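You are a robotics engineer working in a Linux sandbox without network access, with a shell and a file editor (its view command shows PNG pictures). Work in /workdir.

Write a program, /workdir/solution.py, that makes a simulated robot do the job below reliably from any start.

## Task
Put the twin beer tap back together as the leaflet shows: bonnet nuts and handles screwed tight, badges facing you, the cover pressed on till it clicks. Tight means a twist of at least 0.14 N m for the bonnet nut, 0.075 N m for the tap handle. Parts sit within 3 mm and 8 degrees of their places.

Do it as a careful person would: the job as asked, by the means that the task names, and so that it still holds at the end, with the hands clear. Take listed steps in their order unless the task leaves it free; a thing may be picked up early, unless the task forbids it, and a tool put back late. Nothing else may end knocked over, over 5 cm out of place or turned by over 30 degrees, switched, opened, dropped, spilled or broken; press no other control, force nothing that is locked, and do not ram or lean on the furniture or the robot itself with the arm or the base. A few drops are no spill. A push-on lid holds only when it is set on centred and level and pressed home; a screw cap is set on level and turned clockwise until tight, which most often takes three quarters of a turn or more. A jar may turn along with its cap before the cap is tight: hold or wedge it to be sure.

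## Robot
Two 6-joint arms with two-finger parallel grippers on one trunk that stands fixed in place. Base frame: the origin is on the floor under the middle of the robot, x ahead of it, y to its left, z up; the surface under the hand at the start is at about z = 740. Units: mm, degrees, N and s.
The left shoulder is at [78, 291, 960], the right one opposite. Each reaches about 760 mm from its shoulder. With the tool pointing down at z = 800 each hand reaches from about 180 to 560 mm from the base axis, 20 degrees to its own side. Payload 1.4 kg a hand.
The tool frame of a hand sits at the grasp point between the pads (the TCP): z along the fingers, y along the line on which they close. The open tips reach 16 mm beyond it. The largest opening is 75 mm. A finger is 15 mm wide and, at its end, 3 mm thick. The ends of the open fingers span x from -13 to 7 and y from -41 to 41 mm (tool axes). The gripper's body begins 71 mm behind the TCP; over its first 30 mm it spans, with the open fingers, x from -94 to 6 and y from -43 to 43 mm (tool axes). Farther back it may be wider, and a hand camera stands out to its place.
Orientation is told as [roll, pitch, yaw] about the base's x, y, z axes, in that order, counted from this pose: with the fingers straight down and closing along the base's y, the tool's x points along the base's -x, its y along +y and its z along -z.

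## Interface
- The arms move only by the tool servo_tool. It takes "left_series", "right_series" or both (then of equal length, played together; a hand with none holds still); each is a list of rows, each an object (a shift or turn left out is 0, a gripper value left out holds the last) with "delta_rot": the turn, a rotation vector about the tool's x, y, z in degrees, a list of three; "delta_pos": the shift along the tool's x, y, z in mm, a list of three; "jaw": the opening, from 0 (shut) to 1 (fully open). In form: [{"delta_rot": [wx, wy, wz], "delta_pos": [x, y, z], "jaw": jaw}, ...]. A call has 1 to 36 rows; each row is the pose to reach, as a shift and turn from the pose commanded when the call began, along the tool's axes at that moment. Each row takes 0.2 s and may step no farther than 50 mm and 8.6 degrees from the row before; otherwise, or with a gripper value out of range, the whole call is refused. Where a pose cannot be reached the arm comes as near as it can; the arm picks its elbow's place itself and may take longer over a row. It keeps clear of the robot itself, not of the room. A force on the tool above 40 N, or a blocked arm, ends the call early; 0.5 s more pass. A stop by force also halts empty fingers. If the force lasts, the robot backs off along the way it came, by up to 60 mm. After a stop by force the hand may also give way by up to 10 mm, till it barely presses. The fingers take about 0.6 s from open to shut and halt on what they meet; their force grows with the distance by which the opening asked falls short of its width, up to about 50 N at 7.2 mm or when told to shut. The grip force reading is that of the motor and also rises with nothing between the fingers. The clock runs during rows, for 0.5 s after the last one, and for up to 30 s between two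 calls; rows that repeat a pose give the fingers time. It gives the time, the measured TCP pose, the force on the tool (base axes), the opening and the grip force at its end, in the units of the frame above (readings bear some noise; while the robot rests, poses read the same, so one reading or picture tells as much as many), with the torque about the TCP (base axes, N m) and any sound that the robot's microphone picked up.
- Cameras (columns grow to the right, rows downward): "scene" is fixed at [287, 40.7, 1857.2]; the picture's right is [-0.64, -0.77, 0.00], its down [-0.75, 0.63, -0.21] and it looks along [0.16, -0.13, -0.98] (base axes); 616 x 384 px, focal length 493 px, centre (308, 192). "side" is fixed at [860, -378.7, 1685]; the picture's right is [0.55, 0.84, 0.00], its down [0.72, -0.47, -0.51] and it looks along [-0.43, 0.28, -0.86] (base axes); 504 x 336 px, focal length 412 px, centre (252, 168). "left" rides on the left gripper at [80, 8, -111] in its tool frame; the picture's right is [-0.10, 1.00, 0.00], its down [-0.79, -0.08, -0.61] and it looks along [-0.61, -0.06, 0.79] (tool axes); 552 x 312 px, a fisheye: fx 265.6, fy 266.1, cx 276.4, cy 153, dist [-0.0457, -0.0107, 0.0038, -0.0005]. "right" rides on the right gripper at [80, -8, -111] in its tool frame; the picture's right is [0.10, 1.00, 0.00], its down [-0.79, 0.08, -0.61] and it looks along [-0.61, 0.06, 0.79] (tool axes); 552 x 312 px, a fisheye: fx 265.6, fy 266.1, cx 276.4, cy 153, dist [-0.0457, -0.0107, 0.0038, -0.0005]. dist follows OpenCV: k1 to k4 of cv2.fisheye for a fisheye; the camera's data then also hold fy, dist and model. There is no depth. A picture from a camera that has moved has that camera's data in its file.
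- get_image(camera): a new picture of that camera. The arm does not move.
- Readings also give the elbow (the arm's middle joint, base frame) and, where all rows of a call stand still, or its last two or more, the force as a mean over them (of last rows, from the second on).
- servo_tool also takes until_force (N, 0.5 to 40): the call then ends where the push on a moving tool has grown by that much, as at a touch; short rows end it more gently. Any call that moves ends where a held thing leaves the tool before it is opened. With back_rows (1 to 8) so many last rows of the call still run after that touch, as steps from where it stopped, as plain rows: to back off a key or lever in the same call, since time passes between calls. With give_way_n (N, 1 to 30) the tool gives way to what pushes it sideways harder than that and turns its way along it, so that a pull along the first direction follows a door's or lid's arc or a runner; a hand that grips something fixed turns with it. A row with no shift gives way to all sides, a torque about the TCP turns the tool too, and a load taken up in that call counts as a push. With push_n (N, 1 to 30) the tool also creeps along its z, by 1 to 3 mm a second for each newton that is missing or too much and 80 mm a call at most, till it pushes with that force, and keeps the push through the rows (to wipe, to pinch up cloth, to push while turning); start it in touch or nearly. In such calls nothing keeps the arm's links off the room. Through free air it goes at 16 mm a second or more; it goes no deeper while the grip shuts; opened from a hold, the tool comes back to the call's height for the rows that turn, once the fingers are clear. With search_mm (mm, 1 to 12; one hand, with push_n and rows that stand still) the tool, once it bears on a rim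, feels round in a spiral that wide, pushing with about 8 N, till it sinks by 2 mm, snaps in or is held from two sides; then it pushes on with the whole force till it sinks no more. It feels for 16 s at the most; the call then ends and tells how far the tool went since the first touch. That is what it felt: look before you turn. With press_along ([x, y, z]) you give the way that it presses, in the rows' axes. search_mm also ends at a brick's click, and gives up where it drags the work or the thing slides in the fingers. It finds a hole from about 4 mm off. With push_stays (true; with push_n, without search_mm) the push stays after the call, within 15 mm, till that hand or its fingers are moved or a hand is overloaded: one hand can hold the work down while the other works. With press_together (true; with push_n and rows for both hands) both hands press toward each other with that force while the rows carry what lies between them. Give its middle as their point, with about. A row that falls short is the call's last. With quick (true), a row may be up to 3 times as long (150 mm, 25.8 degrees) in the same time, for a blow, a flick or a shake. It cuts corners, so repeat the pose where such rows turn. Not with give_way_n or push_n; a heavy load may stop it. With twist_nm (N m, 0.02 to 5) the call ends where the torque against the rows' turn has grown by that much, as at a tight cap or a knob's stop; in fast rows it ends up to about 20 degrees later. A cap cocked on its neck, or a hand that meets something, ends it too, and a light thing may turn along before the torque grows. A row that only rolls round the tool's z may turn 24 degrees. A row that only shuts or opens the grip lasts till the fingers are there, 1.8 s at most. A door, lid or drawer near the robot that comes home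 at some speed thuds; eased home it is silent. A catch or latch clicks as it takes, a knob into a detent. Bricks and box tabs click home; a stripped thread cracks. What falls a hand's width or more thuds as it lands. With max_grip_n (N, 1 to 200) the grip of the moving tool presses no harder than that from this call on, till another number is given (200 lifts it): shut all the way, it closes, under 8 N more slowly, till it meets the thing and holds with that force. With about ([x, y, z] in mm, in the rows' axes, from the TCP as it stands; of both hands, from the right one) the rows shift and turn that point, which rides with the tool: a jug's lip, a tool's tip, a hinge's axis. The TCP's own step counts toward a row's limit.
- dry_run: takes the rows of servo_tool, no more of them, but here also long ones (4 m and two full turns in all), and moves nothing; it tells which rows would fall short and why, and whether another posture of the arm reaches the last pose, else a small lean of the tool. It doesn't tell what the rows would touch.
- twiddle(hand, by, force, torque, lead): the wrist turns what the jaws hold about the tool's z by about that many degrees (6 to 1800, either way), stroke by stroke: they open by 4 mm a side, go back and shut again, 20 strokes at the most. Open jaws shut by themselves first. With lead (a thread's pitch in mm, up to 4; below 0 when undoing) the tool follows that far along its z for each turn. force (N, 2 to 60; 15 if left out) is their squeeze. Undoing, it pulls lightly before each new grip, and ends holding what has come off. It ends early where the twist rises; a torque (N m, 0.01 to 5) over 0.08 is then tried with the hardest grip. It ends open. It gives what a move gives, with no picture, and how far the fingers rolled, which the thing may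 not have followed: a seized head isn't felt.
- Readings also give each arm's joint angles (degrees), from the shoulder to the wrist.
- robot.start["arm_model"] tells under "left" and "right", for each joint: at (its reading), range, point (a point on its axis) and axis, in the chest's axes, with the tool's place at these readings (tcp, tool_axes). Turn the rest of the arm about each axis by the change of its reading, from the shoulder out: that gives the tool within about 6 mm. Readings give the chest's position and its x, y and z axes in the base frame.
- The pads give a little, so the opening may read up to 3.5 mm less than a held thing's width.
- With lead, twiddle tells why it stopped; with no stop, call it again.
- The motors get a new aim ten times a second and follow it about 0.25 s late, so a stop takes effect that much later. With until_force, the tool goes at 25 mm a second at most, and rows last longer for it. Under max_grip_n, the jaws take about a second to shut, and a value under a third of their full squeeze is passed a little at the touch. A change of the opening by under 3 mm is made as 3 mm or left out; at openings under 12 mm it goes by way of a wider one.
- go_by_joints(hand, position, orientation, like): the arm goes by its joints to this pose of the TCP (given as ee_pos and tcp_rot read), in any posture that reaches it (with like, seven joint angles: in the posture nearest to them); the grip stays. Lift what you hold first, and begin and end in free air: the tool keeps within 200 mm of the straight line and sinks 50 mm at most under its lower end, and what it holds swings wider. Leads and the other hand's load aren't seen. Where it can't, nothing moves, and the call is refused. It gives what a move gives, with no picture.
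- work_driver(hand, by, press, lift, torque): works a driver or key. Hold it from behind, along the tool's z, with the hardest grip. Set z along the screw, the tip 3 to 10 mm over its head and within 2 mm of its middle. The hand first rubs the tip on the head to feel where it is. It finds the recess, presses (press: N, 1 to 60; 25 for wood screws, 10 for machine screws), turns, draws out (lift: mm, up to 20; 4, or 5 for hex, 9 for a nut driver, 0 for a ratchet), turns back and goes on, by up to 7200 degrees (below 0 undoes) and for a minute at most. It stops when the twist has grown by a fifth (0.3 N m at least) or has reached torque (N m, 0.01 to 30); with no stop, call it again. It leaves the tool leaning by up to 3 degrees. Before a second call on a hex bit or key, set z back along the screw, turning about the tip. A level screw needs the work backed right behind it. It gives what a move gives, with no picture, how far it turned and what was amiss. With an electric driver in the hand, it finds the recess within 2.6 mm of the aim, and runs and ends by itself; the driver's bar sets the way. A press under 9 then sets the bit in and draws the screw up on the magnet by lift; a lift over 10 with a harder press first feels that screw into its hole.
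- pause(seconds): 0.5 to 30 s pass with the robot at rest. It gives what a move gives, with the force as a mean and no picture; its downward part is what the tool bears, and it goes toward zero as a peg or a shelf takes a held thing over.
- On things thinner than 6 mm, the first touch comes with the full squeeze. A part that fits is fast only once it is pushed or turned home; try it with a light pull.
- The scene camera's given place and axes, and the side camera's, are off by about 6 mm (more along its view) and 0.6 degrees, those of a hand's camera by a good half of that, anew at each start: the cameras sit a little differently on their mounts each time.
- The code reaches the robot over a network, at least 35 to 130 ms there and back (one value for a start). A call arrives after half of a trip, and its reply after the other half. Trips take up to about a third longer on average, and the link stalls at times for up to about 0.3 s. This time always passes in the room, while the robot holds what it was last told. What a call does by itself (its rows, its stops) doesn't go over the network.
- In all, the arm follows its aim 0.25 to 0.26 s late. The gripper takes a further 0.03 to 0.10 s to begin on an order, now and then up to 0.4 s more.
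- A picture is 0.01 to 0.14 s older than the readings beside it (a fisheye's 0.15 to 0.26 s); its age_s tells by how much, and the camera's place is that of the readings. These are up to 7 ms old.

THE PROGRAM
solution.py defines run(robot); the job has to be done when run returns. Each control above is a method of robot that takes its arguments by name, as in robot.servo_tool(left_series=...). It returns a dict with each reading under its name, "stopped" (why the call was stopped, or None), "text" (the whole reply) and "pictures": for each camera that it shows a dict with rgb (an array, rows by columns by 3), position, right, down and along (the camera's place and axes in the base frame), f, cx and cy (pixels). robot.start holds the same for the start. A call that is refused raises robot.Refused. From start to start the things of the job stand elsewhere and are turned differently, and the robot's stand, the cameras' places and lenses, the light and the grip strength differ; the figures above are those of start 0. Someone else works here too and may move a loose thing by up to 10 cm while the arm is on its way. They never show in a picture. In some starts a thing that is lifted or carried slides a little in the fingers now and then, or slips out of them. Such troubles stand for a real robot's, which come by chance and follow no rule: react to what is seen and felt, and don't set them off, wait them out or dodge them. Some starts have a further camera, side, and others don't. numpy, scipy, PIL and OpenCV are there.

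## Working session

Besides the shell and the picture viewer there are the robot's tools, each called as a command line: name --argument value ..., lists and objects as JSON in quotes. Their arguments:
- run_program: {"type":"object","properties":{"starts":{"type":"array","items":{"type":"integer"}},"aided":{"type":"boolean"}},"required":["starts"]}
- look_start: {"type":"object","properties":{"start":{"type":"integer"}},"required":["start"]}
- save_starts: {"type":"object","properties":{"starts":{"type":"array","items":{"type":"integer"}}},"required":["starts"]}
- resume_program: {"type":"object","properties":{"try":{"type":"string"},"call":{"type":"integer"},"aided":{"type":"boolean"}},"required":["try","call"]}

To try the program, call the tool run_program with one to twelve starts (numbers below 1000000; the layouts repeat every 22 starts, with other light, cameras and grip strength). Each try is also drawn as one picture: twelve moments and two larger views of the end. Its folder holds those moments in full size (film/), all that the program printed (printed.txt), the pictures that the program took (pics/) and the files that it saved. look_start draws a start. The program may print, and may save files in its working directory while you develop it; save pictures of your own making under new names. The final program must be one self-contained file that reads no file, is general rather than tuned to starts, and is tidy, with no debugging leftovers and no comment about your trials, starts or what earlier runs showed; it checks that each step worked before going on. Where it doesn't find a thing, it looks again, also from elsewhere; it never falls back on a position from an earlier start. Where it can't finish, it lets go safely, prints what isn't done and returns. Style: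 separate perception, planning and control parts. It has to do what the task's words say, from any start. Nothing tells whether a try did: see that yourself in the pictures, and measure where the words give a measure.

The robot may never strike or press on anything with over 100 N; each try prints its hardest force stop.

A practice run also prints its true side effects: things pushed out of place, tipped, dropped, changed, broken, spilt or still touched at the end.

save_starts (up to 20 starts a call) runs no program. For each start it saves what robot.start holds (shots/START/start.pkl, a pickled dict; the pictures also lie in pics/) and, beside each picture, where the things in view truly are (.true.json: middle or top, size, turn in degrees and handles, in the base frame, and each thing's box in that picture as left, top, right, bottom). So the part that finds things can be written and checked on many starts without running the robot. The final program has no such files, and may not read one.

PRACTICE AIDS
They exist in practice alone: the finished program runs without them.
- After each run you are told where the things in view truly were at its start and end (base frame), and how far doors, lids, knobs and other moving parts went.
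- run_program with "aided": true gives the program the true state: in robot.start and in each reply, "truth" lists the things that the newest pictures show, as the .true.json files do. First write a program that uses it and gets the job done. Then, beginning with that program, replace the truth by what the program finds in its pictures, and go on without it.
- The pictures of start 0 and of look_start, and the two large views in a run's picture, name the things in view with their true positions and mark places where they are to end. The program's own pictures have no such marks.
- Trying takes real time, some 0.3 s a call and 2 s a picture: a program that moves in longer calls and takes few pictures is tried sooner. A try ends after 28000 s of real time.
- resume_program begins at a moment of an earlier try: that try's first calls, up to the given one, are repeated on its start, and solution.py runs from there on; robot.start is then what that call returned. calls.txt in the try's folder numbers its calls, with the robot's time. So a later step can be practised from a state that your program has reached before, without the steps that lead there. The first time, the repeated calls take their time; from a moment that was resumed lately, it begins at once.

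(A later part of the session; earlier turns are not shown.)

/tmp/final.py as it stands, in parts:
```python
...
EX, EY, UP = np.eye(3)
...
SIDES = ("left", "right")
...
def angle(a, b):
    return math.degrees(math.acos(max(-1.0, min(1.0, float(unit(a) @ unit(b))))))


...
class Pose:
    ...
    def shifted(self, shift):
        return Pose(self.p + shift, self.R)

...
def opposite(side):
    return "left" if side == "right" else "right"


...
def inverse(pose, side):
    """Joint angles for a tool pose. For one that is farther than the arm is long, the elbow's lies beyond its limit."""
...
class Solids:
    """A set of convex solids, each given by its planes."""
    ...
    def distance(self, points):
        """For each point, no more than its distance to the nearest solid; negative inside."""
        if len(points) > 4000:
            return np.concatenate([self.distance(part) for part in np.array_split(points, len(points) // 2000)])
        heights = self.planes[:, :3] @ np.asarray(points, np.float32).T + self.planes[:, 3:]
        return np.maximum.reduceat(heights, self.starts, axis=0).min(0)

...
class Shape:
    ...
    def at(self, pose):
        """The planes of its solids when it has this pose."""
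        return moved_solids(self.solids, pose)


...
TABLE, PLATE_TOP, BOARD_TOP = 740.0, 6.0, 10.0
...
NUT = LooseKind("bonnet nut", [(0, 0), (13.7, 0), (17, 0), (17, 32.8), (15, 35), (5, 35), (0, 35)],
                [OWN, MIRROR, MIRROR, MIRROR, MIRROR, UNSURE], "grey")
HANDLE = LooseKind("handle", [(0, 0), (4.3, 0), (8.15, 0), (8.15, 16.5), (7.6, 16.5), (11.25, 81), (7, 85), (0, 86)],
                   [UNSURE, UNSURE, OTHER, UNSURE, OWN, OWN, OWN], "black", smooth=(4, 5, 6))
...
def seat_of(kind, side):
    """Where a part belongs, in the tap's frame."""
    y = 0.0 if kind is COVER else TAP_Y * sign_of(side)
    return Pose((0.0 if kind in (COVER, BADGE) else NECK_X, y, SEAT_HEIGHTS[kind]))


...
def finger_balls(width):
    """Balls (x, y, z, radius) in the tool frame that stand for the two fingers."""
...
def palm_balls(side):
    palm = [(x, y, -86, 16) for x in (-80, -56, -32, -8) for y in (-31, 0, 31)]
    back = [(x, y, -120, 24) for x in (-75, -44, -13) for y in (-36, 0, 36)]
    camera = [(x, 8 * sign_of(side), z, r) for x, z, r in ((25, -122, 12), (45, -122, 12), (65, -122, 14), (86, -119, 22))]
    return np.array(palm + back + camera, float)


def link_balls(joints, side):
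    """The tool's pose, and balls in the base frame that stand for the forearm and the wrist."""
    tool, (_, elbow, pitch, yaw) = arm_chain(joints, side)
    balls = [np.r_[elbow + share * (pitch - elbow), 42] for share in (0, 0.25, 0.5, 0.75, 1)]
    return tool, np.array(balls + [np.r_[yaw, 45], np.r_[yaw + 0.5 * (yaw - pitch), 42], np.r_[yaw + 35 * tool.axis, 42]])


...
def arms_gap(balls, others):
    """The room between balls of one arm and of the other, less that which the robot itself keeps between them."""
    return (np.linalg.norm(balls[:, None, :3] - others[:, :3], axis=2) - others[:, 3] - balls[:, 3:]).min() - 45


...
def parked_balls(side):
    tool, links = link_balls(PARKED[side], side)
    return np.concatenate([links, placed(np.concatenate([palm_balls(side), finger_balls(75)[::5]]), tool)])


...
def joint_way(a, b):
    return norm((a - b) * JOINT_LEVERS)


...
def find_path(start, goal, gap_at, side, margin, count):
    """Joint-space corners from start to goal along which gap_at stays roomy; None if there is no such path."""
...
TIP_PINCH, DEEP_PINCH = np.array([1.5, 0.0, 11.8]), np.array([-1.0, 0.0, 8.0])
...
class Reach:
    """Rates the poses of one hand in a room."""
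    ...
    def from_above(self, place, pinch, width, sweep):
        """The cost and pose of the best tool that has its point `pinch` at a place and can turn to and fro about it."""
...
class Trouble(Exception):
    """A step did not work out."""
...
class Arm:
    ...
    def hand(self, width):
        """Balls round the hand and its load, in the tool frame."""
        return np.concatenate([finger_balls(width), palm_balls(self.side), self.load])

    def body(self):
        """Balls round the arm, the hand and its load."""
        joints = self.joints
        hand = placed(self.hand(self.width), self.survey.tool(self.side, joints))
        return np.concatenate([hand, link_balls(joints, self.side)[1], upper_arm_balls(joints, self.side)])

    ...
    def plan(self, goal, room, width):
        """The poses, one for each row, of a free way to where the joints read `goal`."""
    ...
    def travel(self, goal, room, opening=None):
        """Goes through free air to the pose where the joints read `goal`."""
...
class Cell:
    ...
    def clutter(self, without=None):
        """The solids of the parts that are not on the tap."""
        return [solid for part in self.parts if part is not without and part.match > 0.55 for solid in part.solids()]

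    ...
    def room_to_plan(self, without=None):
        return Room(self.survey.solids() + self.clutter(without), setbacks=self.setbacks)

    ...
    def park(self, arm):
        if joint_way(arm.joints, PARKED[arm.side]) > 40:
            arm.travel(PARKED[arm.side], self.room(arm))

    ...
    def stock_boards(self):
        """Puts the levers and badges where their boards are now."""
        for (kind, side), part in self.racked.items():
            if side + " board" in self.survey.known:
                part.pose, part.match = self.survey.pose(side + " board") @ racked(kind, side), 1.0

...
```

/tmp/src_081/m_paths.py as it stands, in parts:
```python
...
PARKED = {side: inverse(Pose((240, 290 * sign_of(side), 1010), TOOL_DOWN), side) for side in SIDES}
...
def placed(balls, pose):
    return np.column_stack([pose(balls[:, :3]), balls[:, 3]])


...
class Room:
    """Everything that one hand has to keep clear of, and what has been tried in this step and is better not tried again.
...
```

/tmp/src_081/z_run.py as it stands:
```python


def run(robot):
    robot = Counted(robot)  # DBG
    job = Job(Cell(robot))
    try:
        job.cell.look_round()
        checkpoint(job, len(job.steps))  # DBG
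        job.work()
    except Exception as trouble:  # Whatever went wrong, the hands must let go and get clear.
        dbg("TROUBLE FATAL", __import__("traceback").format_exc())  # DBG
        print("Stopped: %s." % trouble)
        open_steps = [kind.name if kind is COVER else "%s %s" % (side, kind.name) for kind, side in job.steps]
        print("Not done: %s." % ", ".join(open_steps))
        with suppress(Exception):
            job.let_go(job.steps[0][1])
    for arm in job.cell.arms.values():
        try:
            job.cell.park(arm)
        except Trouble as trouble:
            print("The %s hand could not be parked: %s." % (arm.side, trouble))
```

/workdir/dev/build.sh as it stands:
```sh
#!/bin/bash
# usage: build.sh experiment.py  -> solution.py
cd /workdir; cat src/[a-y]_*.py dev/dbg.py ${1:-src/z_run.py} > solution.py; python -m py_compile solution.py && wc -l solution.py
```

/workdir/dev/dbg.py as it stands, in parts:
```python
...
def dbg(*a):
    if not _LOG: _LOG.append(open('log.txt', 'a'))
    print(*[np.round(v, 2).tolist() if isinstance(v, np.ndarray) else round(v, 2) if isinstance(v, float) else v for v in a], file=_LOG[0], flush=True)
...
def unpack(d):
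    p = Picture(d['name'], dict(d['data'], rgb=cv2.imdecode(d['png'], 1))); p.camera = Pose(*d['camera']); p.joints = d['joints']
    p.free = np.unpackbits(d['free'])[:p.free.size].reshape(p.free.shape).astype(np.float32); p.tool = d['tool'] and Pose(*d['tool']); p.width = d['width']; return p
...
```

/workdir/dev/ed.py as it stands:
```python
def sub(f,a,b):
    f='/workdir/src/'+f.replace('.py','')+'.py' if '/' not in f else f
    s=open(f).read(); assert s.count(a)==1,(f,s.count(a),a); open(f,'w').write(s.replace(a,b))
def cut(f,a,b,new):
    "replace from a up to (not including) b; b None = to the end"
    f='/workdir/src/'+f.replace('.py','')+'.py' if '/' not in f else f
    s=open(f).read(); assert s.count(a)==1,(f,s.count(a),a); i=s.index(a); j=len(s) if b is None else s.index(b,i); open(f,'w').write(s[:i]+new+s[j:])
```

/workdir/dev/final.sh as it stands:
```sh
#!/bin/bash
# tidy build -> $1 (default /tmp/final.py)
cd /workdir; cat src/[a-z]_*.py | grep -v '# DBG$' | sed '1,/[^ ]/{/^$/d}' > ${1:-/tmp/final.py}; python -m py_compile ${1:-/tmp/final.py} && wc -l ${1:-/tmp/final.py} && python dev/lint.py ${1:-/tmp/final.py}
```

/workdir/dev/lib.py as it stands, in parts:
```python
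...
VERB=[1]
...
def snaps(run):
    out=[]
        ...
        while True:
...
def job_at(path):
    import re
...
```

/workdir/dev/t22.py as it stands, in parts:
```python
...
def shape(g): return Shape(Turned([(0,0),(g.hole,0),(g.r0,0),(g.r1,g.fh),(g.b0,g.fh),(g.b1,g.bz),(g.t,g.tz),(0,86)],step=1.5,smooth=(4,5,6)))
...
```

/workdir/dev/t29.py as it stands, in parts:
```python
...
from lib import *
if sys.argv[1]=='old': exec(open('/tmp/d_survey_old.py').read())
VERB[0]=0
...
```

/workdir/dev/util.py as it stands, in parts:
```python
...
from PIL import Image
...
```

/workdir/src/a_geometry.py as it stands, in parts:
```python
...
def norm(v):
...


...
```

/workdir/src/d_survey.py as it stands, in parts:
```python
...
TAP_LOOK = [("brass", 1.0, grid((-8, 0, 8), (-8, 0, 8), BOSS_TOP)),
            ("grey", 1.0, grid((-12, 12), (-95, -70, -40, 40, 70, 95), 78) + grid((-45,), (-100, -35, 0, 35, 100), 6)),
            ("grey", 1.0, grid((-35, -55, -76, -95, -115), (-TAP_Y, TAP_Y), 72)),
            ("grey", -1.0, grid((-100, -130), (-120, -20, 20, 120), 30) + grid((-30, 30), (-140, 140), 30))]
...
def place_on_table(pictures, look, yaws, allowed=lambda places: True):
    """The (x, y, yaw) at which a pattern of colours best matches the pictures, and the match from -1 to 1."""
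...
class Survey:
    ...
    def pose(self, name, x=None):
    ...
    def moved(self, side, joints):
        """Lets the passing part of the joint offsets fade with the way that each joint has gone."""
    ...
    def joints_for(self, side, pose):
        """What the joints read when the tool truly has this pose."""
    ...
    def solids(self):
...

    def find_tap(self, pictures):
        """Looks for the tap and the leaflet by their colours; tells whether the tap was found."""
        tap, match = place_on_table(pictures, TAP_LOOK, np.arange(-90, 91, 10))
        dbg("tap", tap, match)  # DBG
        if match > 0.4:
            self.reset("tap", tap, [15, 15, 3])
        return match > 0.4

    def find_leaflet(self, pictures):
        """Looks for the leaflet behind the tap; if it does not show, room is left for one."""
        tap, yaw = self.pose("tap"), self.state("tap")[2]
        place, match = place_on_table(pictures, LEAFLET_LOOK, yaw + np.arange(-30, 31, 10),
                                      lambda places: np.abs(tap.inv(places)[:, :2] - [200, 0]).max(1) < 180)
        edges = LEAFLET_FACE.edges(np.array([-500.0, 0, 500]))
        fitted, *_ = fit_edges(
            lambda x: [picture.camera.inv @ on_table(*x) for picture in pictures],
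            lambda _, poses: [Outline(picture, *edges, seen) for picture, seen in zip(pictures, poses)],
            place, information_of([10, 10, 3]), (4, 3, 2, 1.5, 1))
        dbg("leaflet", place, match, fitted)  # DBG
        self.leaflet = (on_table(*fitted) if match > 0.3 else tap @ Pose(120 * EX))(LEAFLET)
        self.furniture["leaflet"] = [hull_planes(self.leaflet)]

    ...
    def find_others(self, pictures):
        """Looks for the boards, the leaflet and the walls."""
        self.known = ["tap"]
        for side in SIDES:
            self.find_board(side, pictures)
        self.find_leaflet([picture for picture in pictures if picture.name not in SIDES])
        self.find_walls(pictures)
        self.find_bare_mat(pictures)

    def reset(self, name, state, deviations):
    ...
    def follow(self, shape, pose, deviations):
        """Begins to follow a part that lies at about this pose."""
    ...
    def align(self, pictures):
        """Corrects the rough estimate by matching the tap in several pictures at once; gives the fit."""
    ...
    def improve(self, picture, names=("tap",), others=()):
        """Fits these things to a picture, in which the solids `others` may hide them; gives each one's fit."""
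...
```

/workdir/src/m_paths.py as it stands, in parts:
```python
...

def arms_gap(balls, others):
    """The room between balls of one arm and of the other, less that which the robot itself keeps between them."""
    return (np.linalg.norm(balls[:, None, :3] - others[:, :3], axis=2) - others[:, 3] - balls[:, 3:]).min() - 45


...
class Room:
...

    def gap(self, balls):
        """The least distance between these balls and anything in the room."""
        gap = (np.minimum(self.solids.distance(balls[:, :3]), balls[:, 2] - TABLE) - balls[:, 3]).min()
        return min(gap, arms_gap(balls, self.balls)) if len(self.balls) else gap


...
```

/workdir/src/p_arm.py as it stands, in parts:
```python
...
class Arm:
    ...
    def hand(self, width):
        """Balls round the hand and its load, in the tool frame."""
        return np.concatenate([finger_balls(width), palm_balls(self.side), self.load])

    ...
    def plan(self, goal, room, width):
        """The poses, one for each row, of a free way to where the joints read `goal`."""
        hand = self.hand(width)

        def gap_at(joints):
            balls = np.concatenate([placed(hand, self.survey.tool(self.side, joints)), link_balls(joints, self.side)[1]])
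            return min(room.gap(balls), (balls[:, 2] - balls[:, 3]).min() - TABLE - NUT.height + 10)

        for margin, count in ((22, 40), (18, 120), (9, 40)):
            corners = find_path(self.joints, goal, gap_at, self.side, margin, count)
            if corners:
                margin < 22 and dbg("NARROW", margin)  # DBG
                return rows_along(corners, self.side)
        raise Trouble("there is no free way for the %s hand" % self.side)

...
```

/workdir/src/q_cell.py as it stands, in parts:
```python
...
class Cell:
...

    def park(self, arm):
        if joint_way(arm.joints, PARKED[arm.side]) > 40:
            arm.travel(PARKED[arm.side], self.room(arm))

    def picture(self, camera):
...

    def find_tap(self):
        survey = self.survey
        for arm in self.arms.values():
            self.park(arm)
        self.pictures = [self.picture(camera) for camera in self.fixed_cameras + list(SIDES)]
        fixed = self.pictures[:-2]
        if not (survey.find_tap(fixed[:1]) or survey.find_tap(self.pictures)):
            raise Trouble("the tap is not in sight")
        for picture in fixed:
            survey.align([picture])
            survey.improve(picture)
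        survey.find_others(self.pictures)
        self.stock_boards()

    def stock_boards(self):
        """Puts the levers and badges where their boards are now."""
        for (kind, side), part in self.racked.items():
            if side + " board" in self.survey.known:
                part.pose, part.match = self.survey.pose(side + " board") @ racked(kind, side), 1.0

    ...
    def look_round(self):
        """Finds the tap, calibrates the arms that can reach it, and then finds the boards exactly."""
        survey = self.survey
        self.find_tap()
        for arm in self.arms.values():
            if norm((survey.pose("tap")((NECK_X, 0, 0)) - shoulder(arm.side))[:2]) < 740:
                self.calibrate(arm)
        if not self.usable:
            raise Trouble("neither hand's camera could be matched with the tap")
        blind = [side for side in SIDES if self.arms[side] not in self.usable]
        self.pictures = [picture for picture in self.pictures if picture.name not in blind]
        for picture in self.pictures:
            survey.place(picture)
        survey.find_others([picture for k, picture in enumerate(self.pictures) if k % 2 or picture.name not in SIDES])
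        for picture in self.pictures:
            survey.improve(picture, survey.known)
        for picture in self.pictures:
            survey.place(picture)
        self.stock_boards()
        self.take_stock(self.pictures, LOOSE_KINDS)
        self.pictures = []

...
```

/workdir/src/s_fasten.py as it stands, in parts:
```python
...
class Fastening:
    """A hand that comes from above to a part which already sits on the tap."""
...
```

```bash
cd /workdir && sed -n 125,161p src/m_paths.py; cat > /tmp/x.py <<'E'
from lib import *
VERB[0]=0
J=job_at('088_start104/cp_3.pkl');C=J.cell;S=C.survey
b=[n for n in snaps('088_start104') if n['no']==130][0];p=unpack(b['pic'])
arm=C.arms['right'];arm.joints=p.joints;arm.width=31.3;S.moved('right',p.joints);C.arms['left'].joints=PARKED['left']
seat=S.pose('tap')@seat_of(HANDLE,'right');S.follow(HANDLE.shape,seat.shifted(4.7*UP),[1]*6)
F=Fastening(C,HANDLE,'right');F.grip_height,F.pinch=70,DEEP_PINCH
C.parts=[q for q in C.parts if q.kind is not HANDLE]
cost,tool=Reach(S,'right',C.room_to_plan()).from_above(seat((0,0,70)),DEEP_PINCH,34.5,90);F.R=tool.R;print(cost,angle(tool.axis,-UP))
room=Room(S.solids()+C.clutter()+HANDLE.shape.at(S.pose('part')),C.arms['left'].body())
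aims=arm.plan(arm.joints_for(F.tool(45,45)),room,34.5);H=Solids(HANDLE.shape.at(S.pose('part')))
print(arm.pose.p,arm.joints)
for a in aims[:12]:
    j=inverse(a,'right');t=S.tool('right',j);B=placed(arm.hand(34.5),t);print(t.p,j,round(angle(t.axis,-UP)),(H.distance(B[:,:3])-B[:,3]).min().round(1))
E
dev/py /tmp/x.py
```

```text
def rows_along(corners, side):
    """Poses of the tool along a path in joint space, as far apart as one row may go."""
    rows = [(forward(corners[0], side), corners[0])]
    for a, b in zip(corners, corners[1:]):
        steps = [(forward(joints, side), joints) for joints in between(a, b, 5)]
        for step, (pose, joints) in zip(steps, steps[1:]):
            last, last_joints = rows[-1]
            if norm(pose.p - last.p) > 40 or norm(turn_of(pose.R @ last.R.T)) > 7.5 or np.abs(joints - last_joints).max() > 8:
                rows.append(step)
        rows.append(steps[-1])
    return [pose for pose, _ in rows[1:]]


def viewpoints(survey, side, room, target, wish, blockers, earlier):
    """A few (cost, joint readings) at which a hand's camera sees a point beyond the fingertips.

    The best are near the wished (turn, lean, distance), have no blockers in the way, and differ from the earlier pictures.
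    """
    mount, bearing = survey.mounts[side], heading(target - shoulder(side))
    sight, points, rated = mount.R @ rx(14) @ UP, target + 3 * UP + 10 * circle(6), []
    for change in itertools.product(range(-120, 121, 20), range(-50, 41, 10), (0, 70, 160)):
        turn, lean, distance = np.add(wish, change)
        R = leaning(bearing + turn, lean)
        eye = target - distance * R @ sight
        joints = survey.joints_for(side, Pose(eye - R @ mount.p, R))
        if survey.joint_room(side, joints) >= 3 and joints[2] > 30:
            hidden = blockers.hide(points, eye).sum()
            likeness = sum(max(0.0, 1 - angle(eye - target, picture.camera.p - target) / 25) for picture in earlier)
            grazing = max(0.0, angle(eye - target, UP) - 60)
            cost = np.abs(change) @ [1 / 40, 1 / 20, 1 / 100] + 1.5 * hidden + 4 * likeness + grazing / 5
            rated += [(cost, joints)] * bool(hidden < 5)
    hand = np.concatenate([finger_balls(75), palm_balls(side)])
    roomy = ((cost, joints) for cost, joints in sorted(rated, key=first)
             if room.gap(np.concatenate([placed(hand, survey.tool(side, joints)), link_balls(joints, side)[1]])) >= 20)
    return list(itertools.islice(roomy, 3))
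1.1252033906293673 15.000000000427692
[ 400.12 -156.19  908.76] [ 25.27   5.91 166.07 -73.57  94.4    6.48]
[ 415.71 -141.42  937.44] [ 25.43   4.89 162.45 -73.83  92.44   6.29] 86 13.9
[ 428.82 -127.68  968.04] [ 25.58   3.87 158.82 -74.09  90.49   6.1 ] 91 -5.6
[ 439.31 -115.06 1000.31] [ 25.73   2.85 155.2  -74.35  88.53   5.9 ] 96 25.1
[ 447.1  -103.65 1033.96] [ 25.88   1.83 151.58 -74.61  86.58   5.71] 101 54.3
[ 452.08  -93.52 1068.71] [ 26.04   0.82 147.96 -74.87  84.62   5.52] 106 46.2
[ 454.21  -84.74 1104.28] [ 26.19  -0.2  144.34 -75.13  82.66   5.32] 111 28.9
[ 454.29  -83.14 1111.47] [ 26.22  -0.41 143.61 -75.19  82.27   5.29] 112 29.3
[ 466.27  -75.01 1106.83] [ 26.47   0.06 139.61 -67.63  82.13   4.84] 107 27.4
[ 476.41  -67.65 1102.59] [ 26.71   0.53 135.61 -60.08  81.98   4.39] 103 26.9
[ 484.7   -61.1  1098.79] [ 26.96   1.   131.61 -52.52  81.83   3.94] 99 28.0
[ 491.11  -55.41 1095.47] [ 27.2    1.47 127.61 -44.96  81.68   3.49] 95 30.6
[ 495.65  -50.59 1092.66] [ 27.45   1.94 123.61 -37.41  81.54   3.04] 91 34.7
```

```bash
cd /workdir && cat >> /tmp/x.py <<'E'
B=np.concatenate([placed(arm.hand(34.5),arm.pose),link_balls(arm.joints,'right')[1]]);g=room.solids.distance(B[:,:3])-B[:,3];k=np.argsort(g)[:3];print(k,len(B),g[k],B[k],arms_gap(B,room.balls),(B[:,2]-B[:,3]).min()-TABLE)
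E
dev/py /tmp/x.py | tail -4; grep -n "def stand" -A8 src/*.py | cut -d- -f3-; grep -n "find_path\|\.plan(" src/*.py
```

```text
[ 495.65  -50.59 1092.66] [ 27.45   1.94 123.61 -37.41  81.54   3.04] 91 34.7
[118 119 117] 123 [-11.54  11.48  32.47] [[ 166.11 -249.9  1046.91   42.  ]
 [ 187.27 -239.91  988.35   42.  ]
 [ 144.96 -259.89 1105.47   42.  ]] 307.09660076941014 79.55837959542919
src/b_models.py:125:def stand(margin):
    """The solids of the robot's own trunk and shoulders, grown by a margin."""
    shoulders = [rod(72 + margin, -100, 55 + margin, Pose(shoulder(side)), step=None).solids[0] for side in SIDES]
    return Box((-400, -440 - margin, 0), (160 + margin, 440 + margin, 865 + margin), None).solids + shoulders


FINGER_TIP, PADS = 16.3, np.array([0.0, 0.0, 9.0])
FINGER_BACK = np.array([[5.9, 3.3, 16.3], [6.0, 3.9, 10.4], [6.2, 5.3, 2.4], [6.3, 6.5, -5.6], [6.5, 8.1, -13.6],
                        [6.7, 12.1, -23.6], [6.9, 16.0, -33.6], [7.1, 19.9, -43.6]])
src/m_paths.py:82:def find_path(start, goal, gap_at, side, margin, count):
src/p_arm.py:84:            corners = find_path(self.joints, goal, gap_at, self.side, margin, count)
src/p_arm.py:93:            aims = self.plan(goal, room, max(self.width, opening or 0))
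```

```bash
cd /workdir && cp /tmp/x.py /tmp/x104.py && cat > /tmp/y.py <<'E'
from ed import *
sub('m_paths','''def find_path(start, goal, gap_at, side, margin, count):
    """Joint-space corners from start to goal along which gap_at stays roomy; None if there is no such path."""
    ends = [(joints, gap_at(joints)) for joints in (start, goal)]

    def spare(joints):
        return gap_at(joints) - min([margin] + [gap - 2 + margin / 150 * joint_way(joints, end) for end, gap in ends])
''','''def find_path(start, goal, gaps_at, side, margin, count):
    """Joint-space corners from start to goal along which all gaps stay wide; None if there is no such path.

    A gap that is narrow at an end may be so near that end.
    """
    ends = [(joints, gaps_at(joints)) for joints in (start, goal)]

    def spare(joints):
        least = np.minimum(*(gaps - 2 + margin / 150 * joint_way(joints, end) for end, gaps in ends))
        return (gaps_at(joints) - np.minimum(least, margin)).min()
''')
sub('p_arm','''        hand = self.hand(width)

        def gap_at(joints):
            balls = np.concatenate([placed(hand, self.survey.tool(self.side, joints)), link_balls(joints, self.side)[1]])
            return min(room.gap(balls), (balls[:, 2] - balls[:, 3]).min() - TABLE - NUT.height + 10)
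''','''        hand, palm = self.hand(width), len(palm_balls(self.side))

        def gaps_at(joints):
            """The room round the fingers and their load, round the rest of the arm, and over the parts on the table."""
            balls = np.concatenate([placed(hand, self.survey.tool(self.side, joints)), link_balls(joints, self.side)[1]])
            gaps, fingers = room.gaps(balls), len(hand) - palm
            return np.array([gaps[:fingers].min(), gaps[fingers:].min(),
                             (balls[:, 2] - balls[:, 3]).min() - TABLE - NUT.height + 10])
''')
sub('p_arm','find_path(self.joints, goal, gap_at,','find_path(self.joints, goal, gaps_at,')
sub('p_arm','[finger_balls(width), palm_balls(self.side), self.load]','[finger_balls(width), self.load, palm_balls(self.side)]')
sub('m_paths','''    def gap(self, balls):
        """The least distance between these balls and anything in the room."""
        gap = (np.minimum(self.solids.distance(balls[:, :3]), balls[:, 2] - TABLE) - balls[:, 3]).min()
        return min(gap, arms_gap(balls, self.balls)) if len(self.balls) else gap
''','''    def gaps(self, balls):
        """The distance between each of these balls and anything in the room."""
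        gaps = np.minimum(self.solids.distance(balls[:, :3]), balls[:, 2] - TABLE) - balls[:, 3]
        return np.minimum(gaps, arms_gaps(balls, self.balls)) if len(self.balls) else gaps

    def gap(self, balls):
        return self.gaps(balls).min()
''')
sub('m_paths','''def arms_gap(balls, others):
    """The room between balls of one arm and of the other, less that which the robot itself keeps between them."""
    return (np.linalg.norm(balls[:, None, :3] - others[:, :3], axis=2) - others[:, 3] - balls[:, 3:]).min() - 45
''','''def arms_gaps(balls, others):
    """The room between each ball of one arm and the other arm, less that which the robot itself keeps between them."""
    return (np.linalg.norm(balls[:, None, :3] - others[:, :3], axis=2) - others[:, 3] - balls[:, 3:]).min(1) - 45
''')
E
dev/py /tmp/y.py; grep -n "arms_gap\|\.hand(" src/*.py; grep -n "class Solids" -A42 src/a_geometry.py | grep -A16 "def distance"
```

```text
src/m_paths.py:47:def arms_gaps(balls, others):
src/m_paths.py:70:        return np.minimum(gaps, arms_gaps(balls, self.balls)) if len(self.balls) else gaps
src/n_grasps.py:116:        return min(self.room.gap(balls), arms_gap(balls, parked_balls(opposite(self.side))))
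src/p_arm.py:55:        hand = placed(self.hand(self.width), self.survey.tool(self.side, joints))
src/p_arm.py:77:        hand, palm = self.hand(width), len(palm_balls(self.side))
281-    def distance(self, points):
282-        """For each point, no more than its distance to the nearest solid; negative inside."""
283-        if len(points) > 4000:
284-            return np.concatenate([self.distance(part) for part in np.array_split(points, len(points) // 2000)])
285-        heights = self.planes[:, :3] @ np.asarray(points, np.float32).T + self.planes[:, 3:]
286-        return np.maximum.reduceat(heights, self.starts, axis=0).min(0)
287-
288-    def hide(self, points, eye, shrink=0.3):
289-        """Which points cannot be seen from `eye`."""
290-        at_point = self.planes[:, :3] @ np.asarray(points, np.float32).T + self.planes[:, 3:] + shrink
291-        at_eye = (self.planes[:, :3] @ np.asarray(eye, np.float32) + self.planes[:, 3] + shrink)[:, None]
292-        crossing = at_point / (at_point - at_eye + 1e-9)
293-        enter = np.where(at_point > 0, np.where(at_eye > 0, 2.0, crossing), 0.0)
294-        leave = np.where(at_eye > 0, crossing, 1.0)
295-        enter = np.maximum.reduceat(enter, self.starts, axis=0)
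296-        return (enter < np.minimum(np.minimum.reduceat(leave, self.starts, axis=0), 1.0)).any(0)
297-
```

```bash
cd /workdir && cat > /tmp/y.py <<'E'
from ed import *
sub('n_grasps','arms_gap(balls, parked_balls(opposite(self.side))))','arms_gaps(balls, parked_balls(opposite(self.side))).min())')
cut('d_survey','    def find_tap(self, pictures):','    def find_leaflet','''    def find_tap(self, pictures, fixed):
        """Looks for the tap by its colours; tells whether its edges then fit one of the fixed cameras' pictures."""
        tap, match = place_on_table(pictures, TAP_LOOK, np.arange(-90, 91, 10))
        dbg("tap", tap, match)  # DBG
        self.reset("tap", tap, [15, 15, 3])
        found = False
        for picture in fixed:
            if match > 0.35 and self.align([picture]) > 0.55:
                self.improve(picture)
                found = True
        self.known = ["tap"] if found else []
        return found

''')
cut('q_cell','    def find_tap(self):','    def stock_boards','''    def find_tap(self):
        """Looks for the tap with the arms parked and, if it does not show, with the arms swung to either side."""
        for turn in (0, 40, -40):
            for arm in self.arms.values():
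                self.park(arm, turn)
            fixed = [self.picture(camera) for camera in self.fixed_cameras]
            self.pictures += fixed + [self.picture(side) for side in SIDES]
            if any(self.survey.find_tap(pictures, fixed) for pictures in (fixed[:1], self.pictures)):
                return
        raise Trouble("the tap is not in sight")

''')
sub('q_cell','''        self.find_tap()
''','''        self.find_tap()
        survey.find_others(self.pictures)
        self.stock_boards()
''')
sub('q_cell','''    def park(self, arm):
        if joint_way(arm.joints, PARKED[arm.side]) > 40:
            arm.travel(PARKED[arm.side], self.room(arm))
''','''    def park(self, arm, turn=0):
        goal = PARKED[arm.side] + [turn, 0, 0, 0, 0, 0]
        if joint_way(arm.joints, goal) > 40:
            arm.travel(goal, self.room(arm))
''')
sub('d_survey','''        self.known = ["tap"]
        for side in SIDES:''','''        self.known = ["tap"]
        for side in SIDES:''')
E
dev/py /tmp/y.py; cat dev/ed.py dev/x_noside.py; sed -i '$d' /tmp/x104.py; dev/py /tmp/x104.py | head -9; sed -n '/def find_tap/,/def find_leaflet/p' src/d_survey.py | tail -4; sed -n 108,118p src/n_grasps.py
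```

```text
def sub(f,a,b):
    f='/workdir/src/'+f.replace('.py','')+'.py' if '/' not in f else f
    s=open(f).read(); assert s.count(a)==1,(f,s.count(a),a); open(f,'w').write(s.replace(a,b))
def cut(f,a,b,new):
    "replace from a up to (not including) b; b None = to the end"
    f='/workdir/src/'+f.replace('.py','')+'.py' if '/' not in f else f
    s=open(f).read(); assert s.count(a)==1,(f,s.count(a),a); i=s.index(a); j=len(s) if b is None else s.index(b,i); open(f,'w').write(s[:i]+new+s[j:])


def run(robot):
    robot = Counted(robot); robot.start = dict(robot.start, pictures={k: v for k, v in robot.start["pictures"].items() if k != "side"})
    job = Job(Cell(robot))
    try:
        job.cell.look_round()
        checkpoint(job, len(job.steps))  # DBG
        job.work()
    except Exception as trouble:  # Whatever went wrong, the hands must let go and get clear.
        dbg("TROUBLE FATAL", __import__("traceback").format_exc())  # DBG
        print("Stopped: %s." % trouble)
        open_steps = [kind.name if kind is COVER else "%s %s" % (side, kind.name) for kind, side in job.steps]
        print("Not done: %s." % ", ".join(open_steps))
        with suppress(Exception):
            job.let_go(job.steps[0][1])
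    for arm in job.cell.arms.values():
        try:
            job.cell.park(arm)
        except Trouble as trouble:
            print("The %s hand could not be parked: %s." % (arm.side, trouble))
1.1252033906293673 15.000000000427692
[ 400.12 -156.19  908.76] [ 25.27   5.91 166.07 -73.57  94.4    6.48]
[ 403.63 -155.58  896.38] [ 25.39   5.67 163.48 -66.33  94.3    3.96] 77 34.6
[ 405.75 -155.6   885.24] [ 25.52   5.43 160.89 -59.1   94.2    1.43] 73 32.7
[ 406.52 -156.24  875.42] [ 25.64   5.19 158.29 -51.87  94.1   -1.1 ] 68 32.1
[ 405.99 -157.47  866.98] [ 25.76   4.96 155.7  -44.64  94.    -3.63] 64 32.9
[ 404.23 -159.29  859.99] [ 25.88   4.72 153.11 -37.4   93.91  -6.15] 60 35.0
[ 401.27 -161.66  854.48] [ 26.     4.48 150.52 -30.17  93.81  -8.68] 55 34.0
[ 397.18 -164.57  850.5 ] [ 26.13   4.24 147.93 -22.94  93.71 -11.21] 51 29.2
        self.known = ["tap"] if found else []
        return found

    def find_leaflet(self, pictures):
    """Rates the poses of one hand in a room."""

    def __init__(self, survey, side, room):
        self.survey, self.side, self.room, self.palm = survey, side, room, palm_balls(side)

    def arm_gap(self, tool, joints):
        """The room round the arm and the palm, with the other arm parked."""
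        balls = np.concatenate([placed(self.palm, tool), link_balls(joints, self.side)[1]])
        return min(self.room.gap(balls), arms_gaps(balls, parked_balls(opposite(self.side))).min())

    def posture(self, tool):
```

```bash
cd /workdir && dev/final.sh /tmp/final_check.py; dev/build.sh; wc -l solution.py
```

```text
2980 /tmp/final_check.py
unused globals []
unused attributes []
unknown attributes ['Refused', 'as_rotvec', 'equations', 'from_matrix', 'get_image', 'pause', 'servo_tool', 'start']
unused local edges ['_eye']
long lines []
3092 solution.py
3092 solution.py
```

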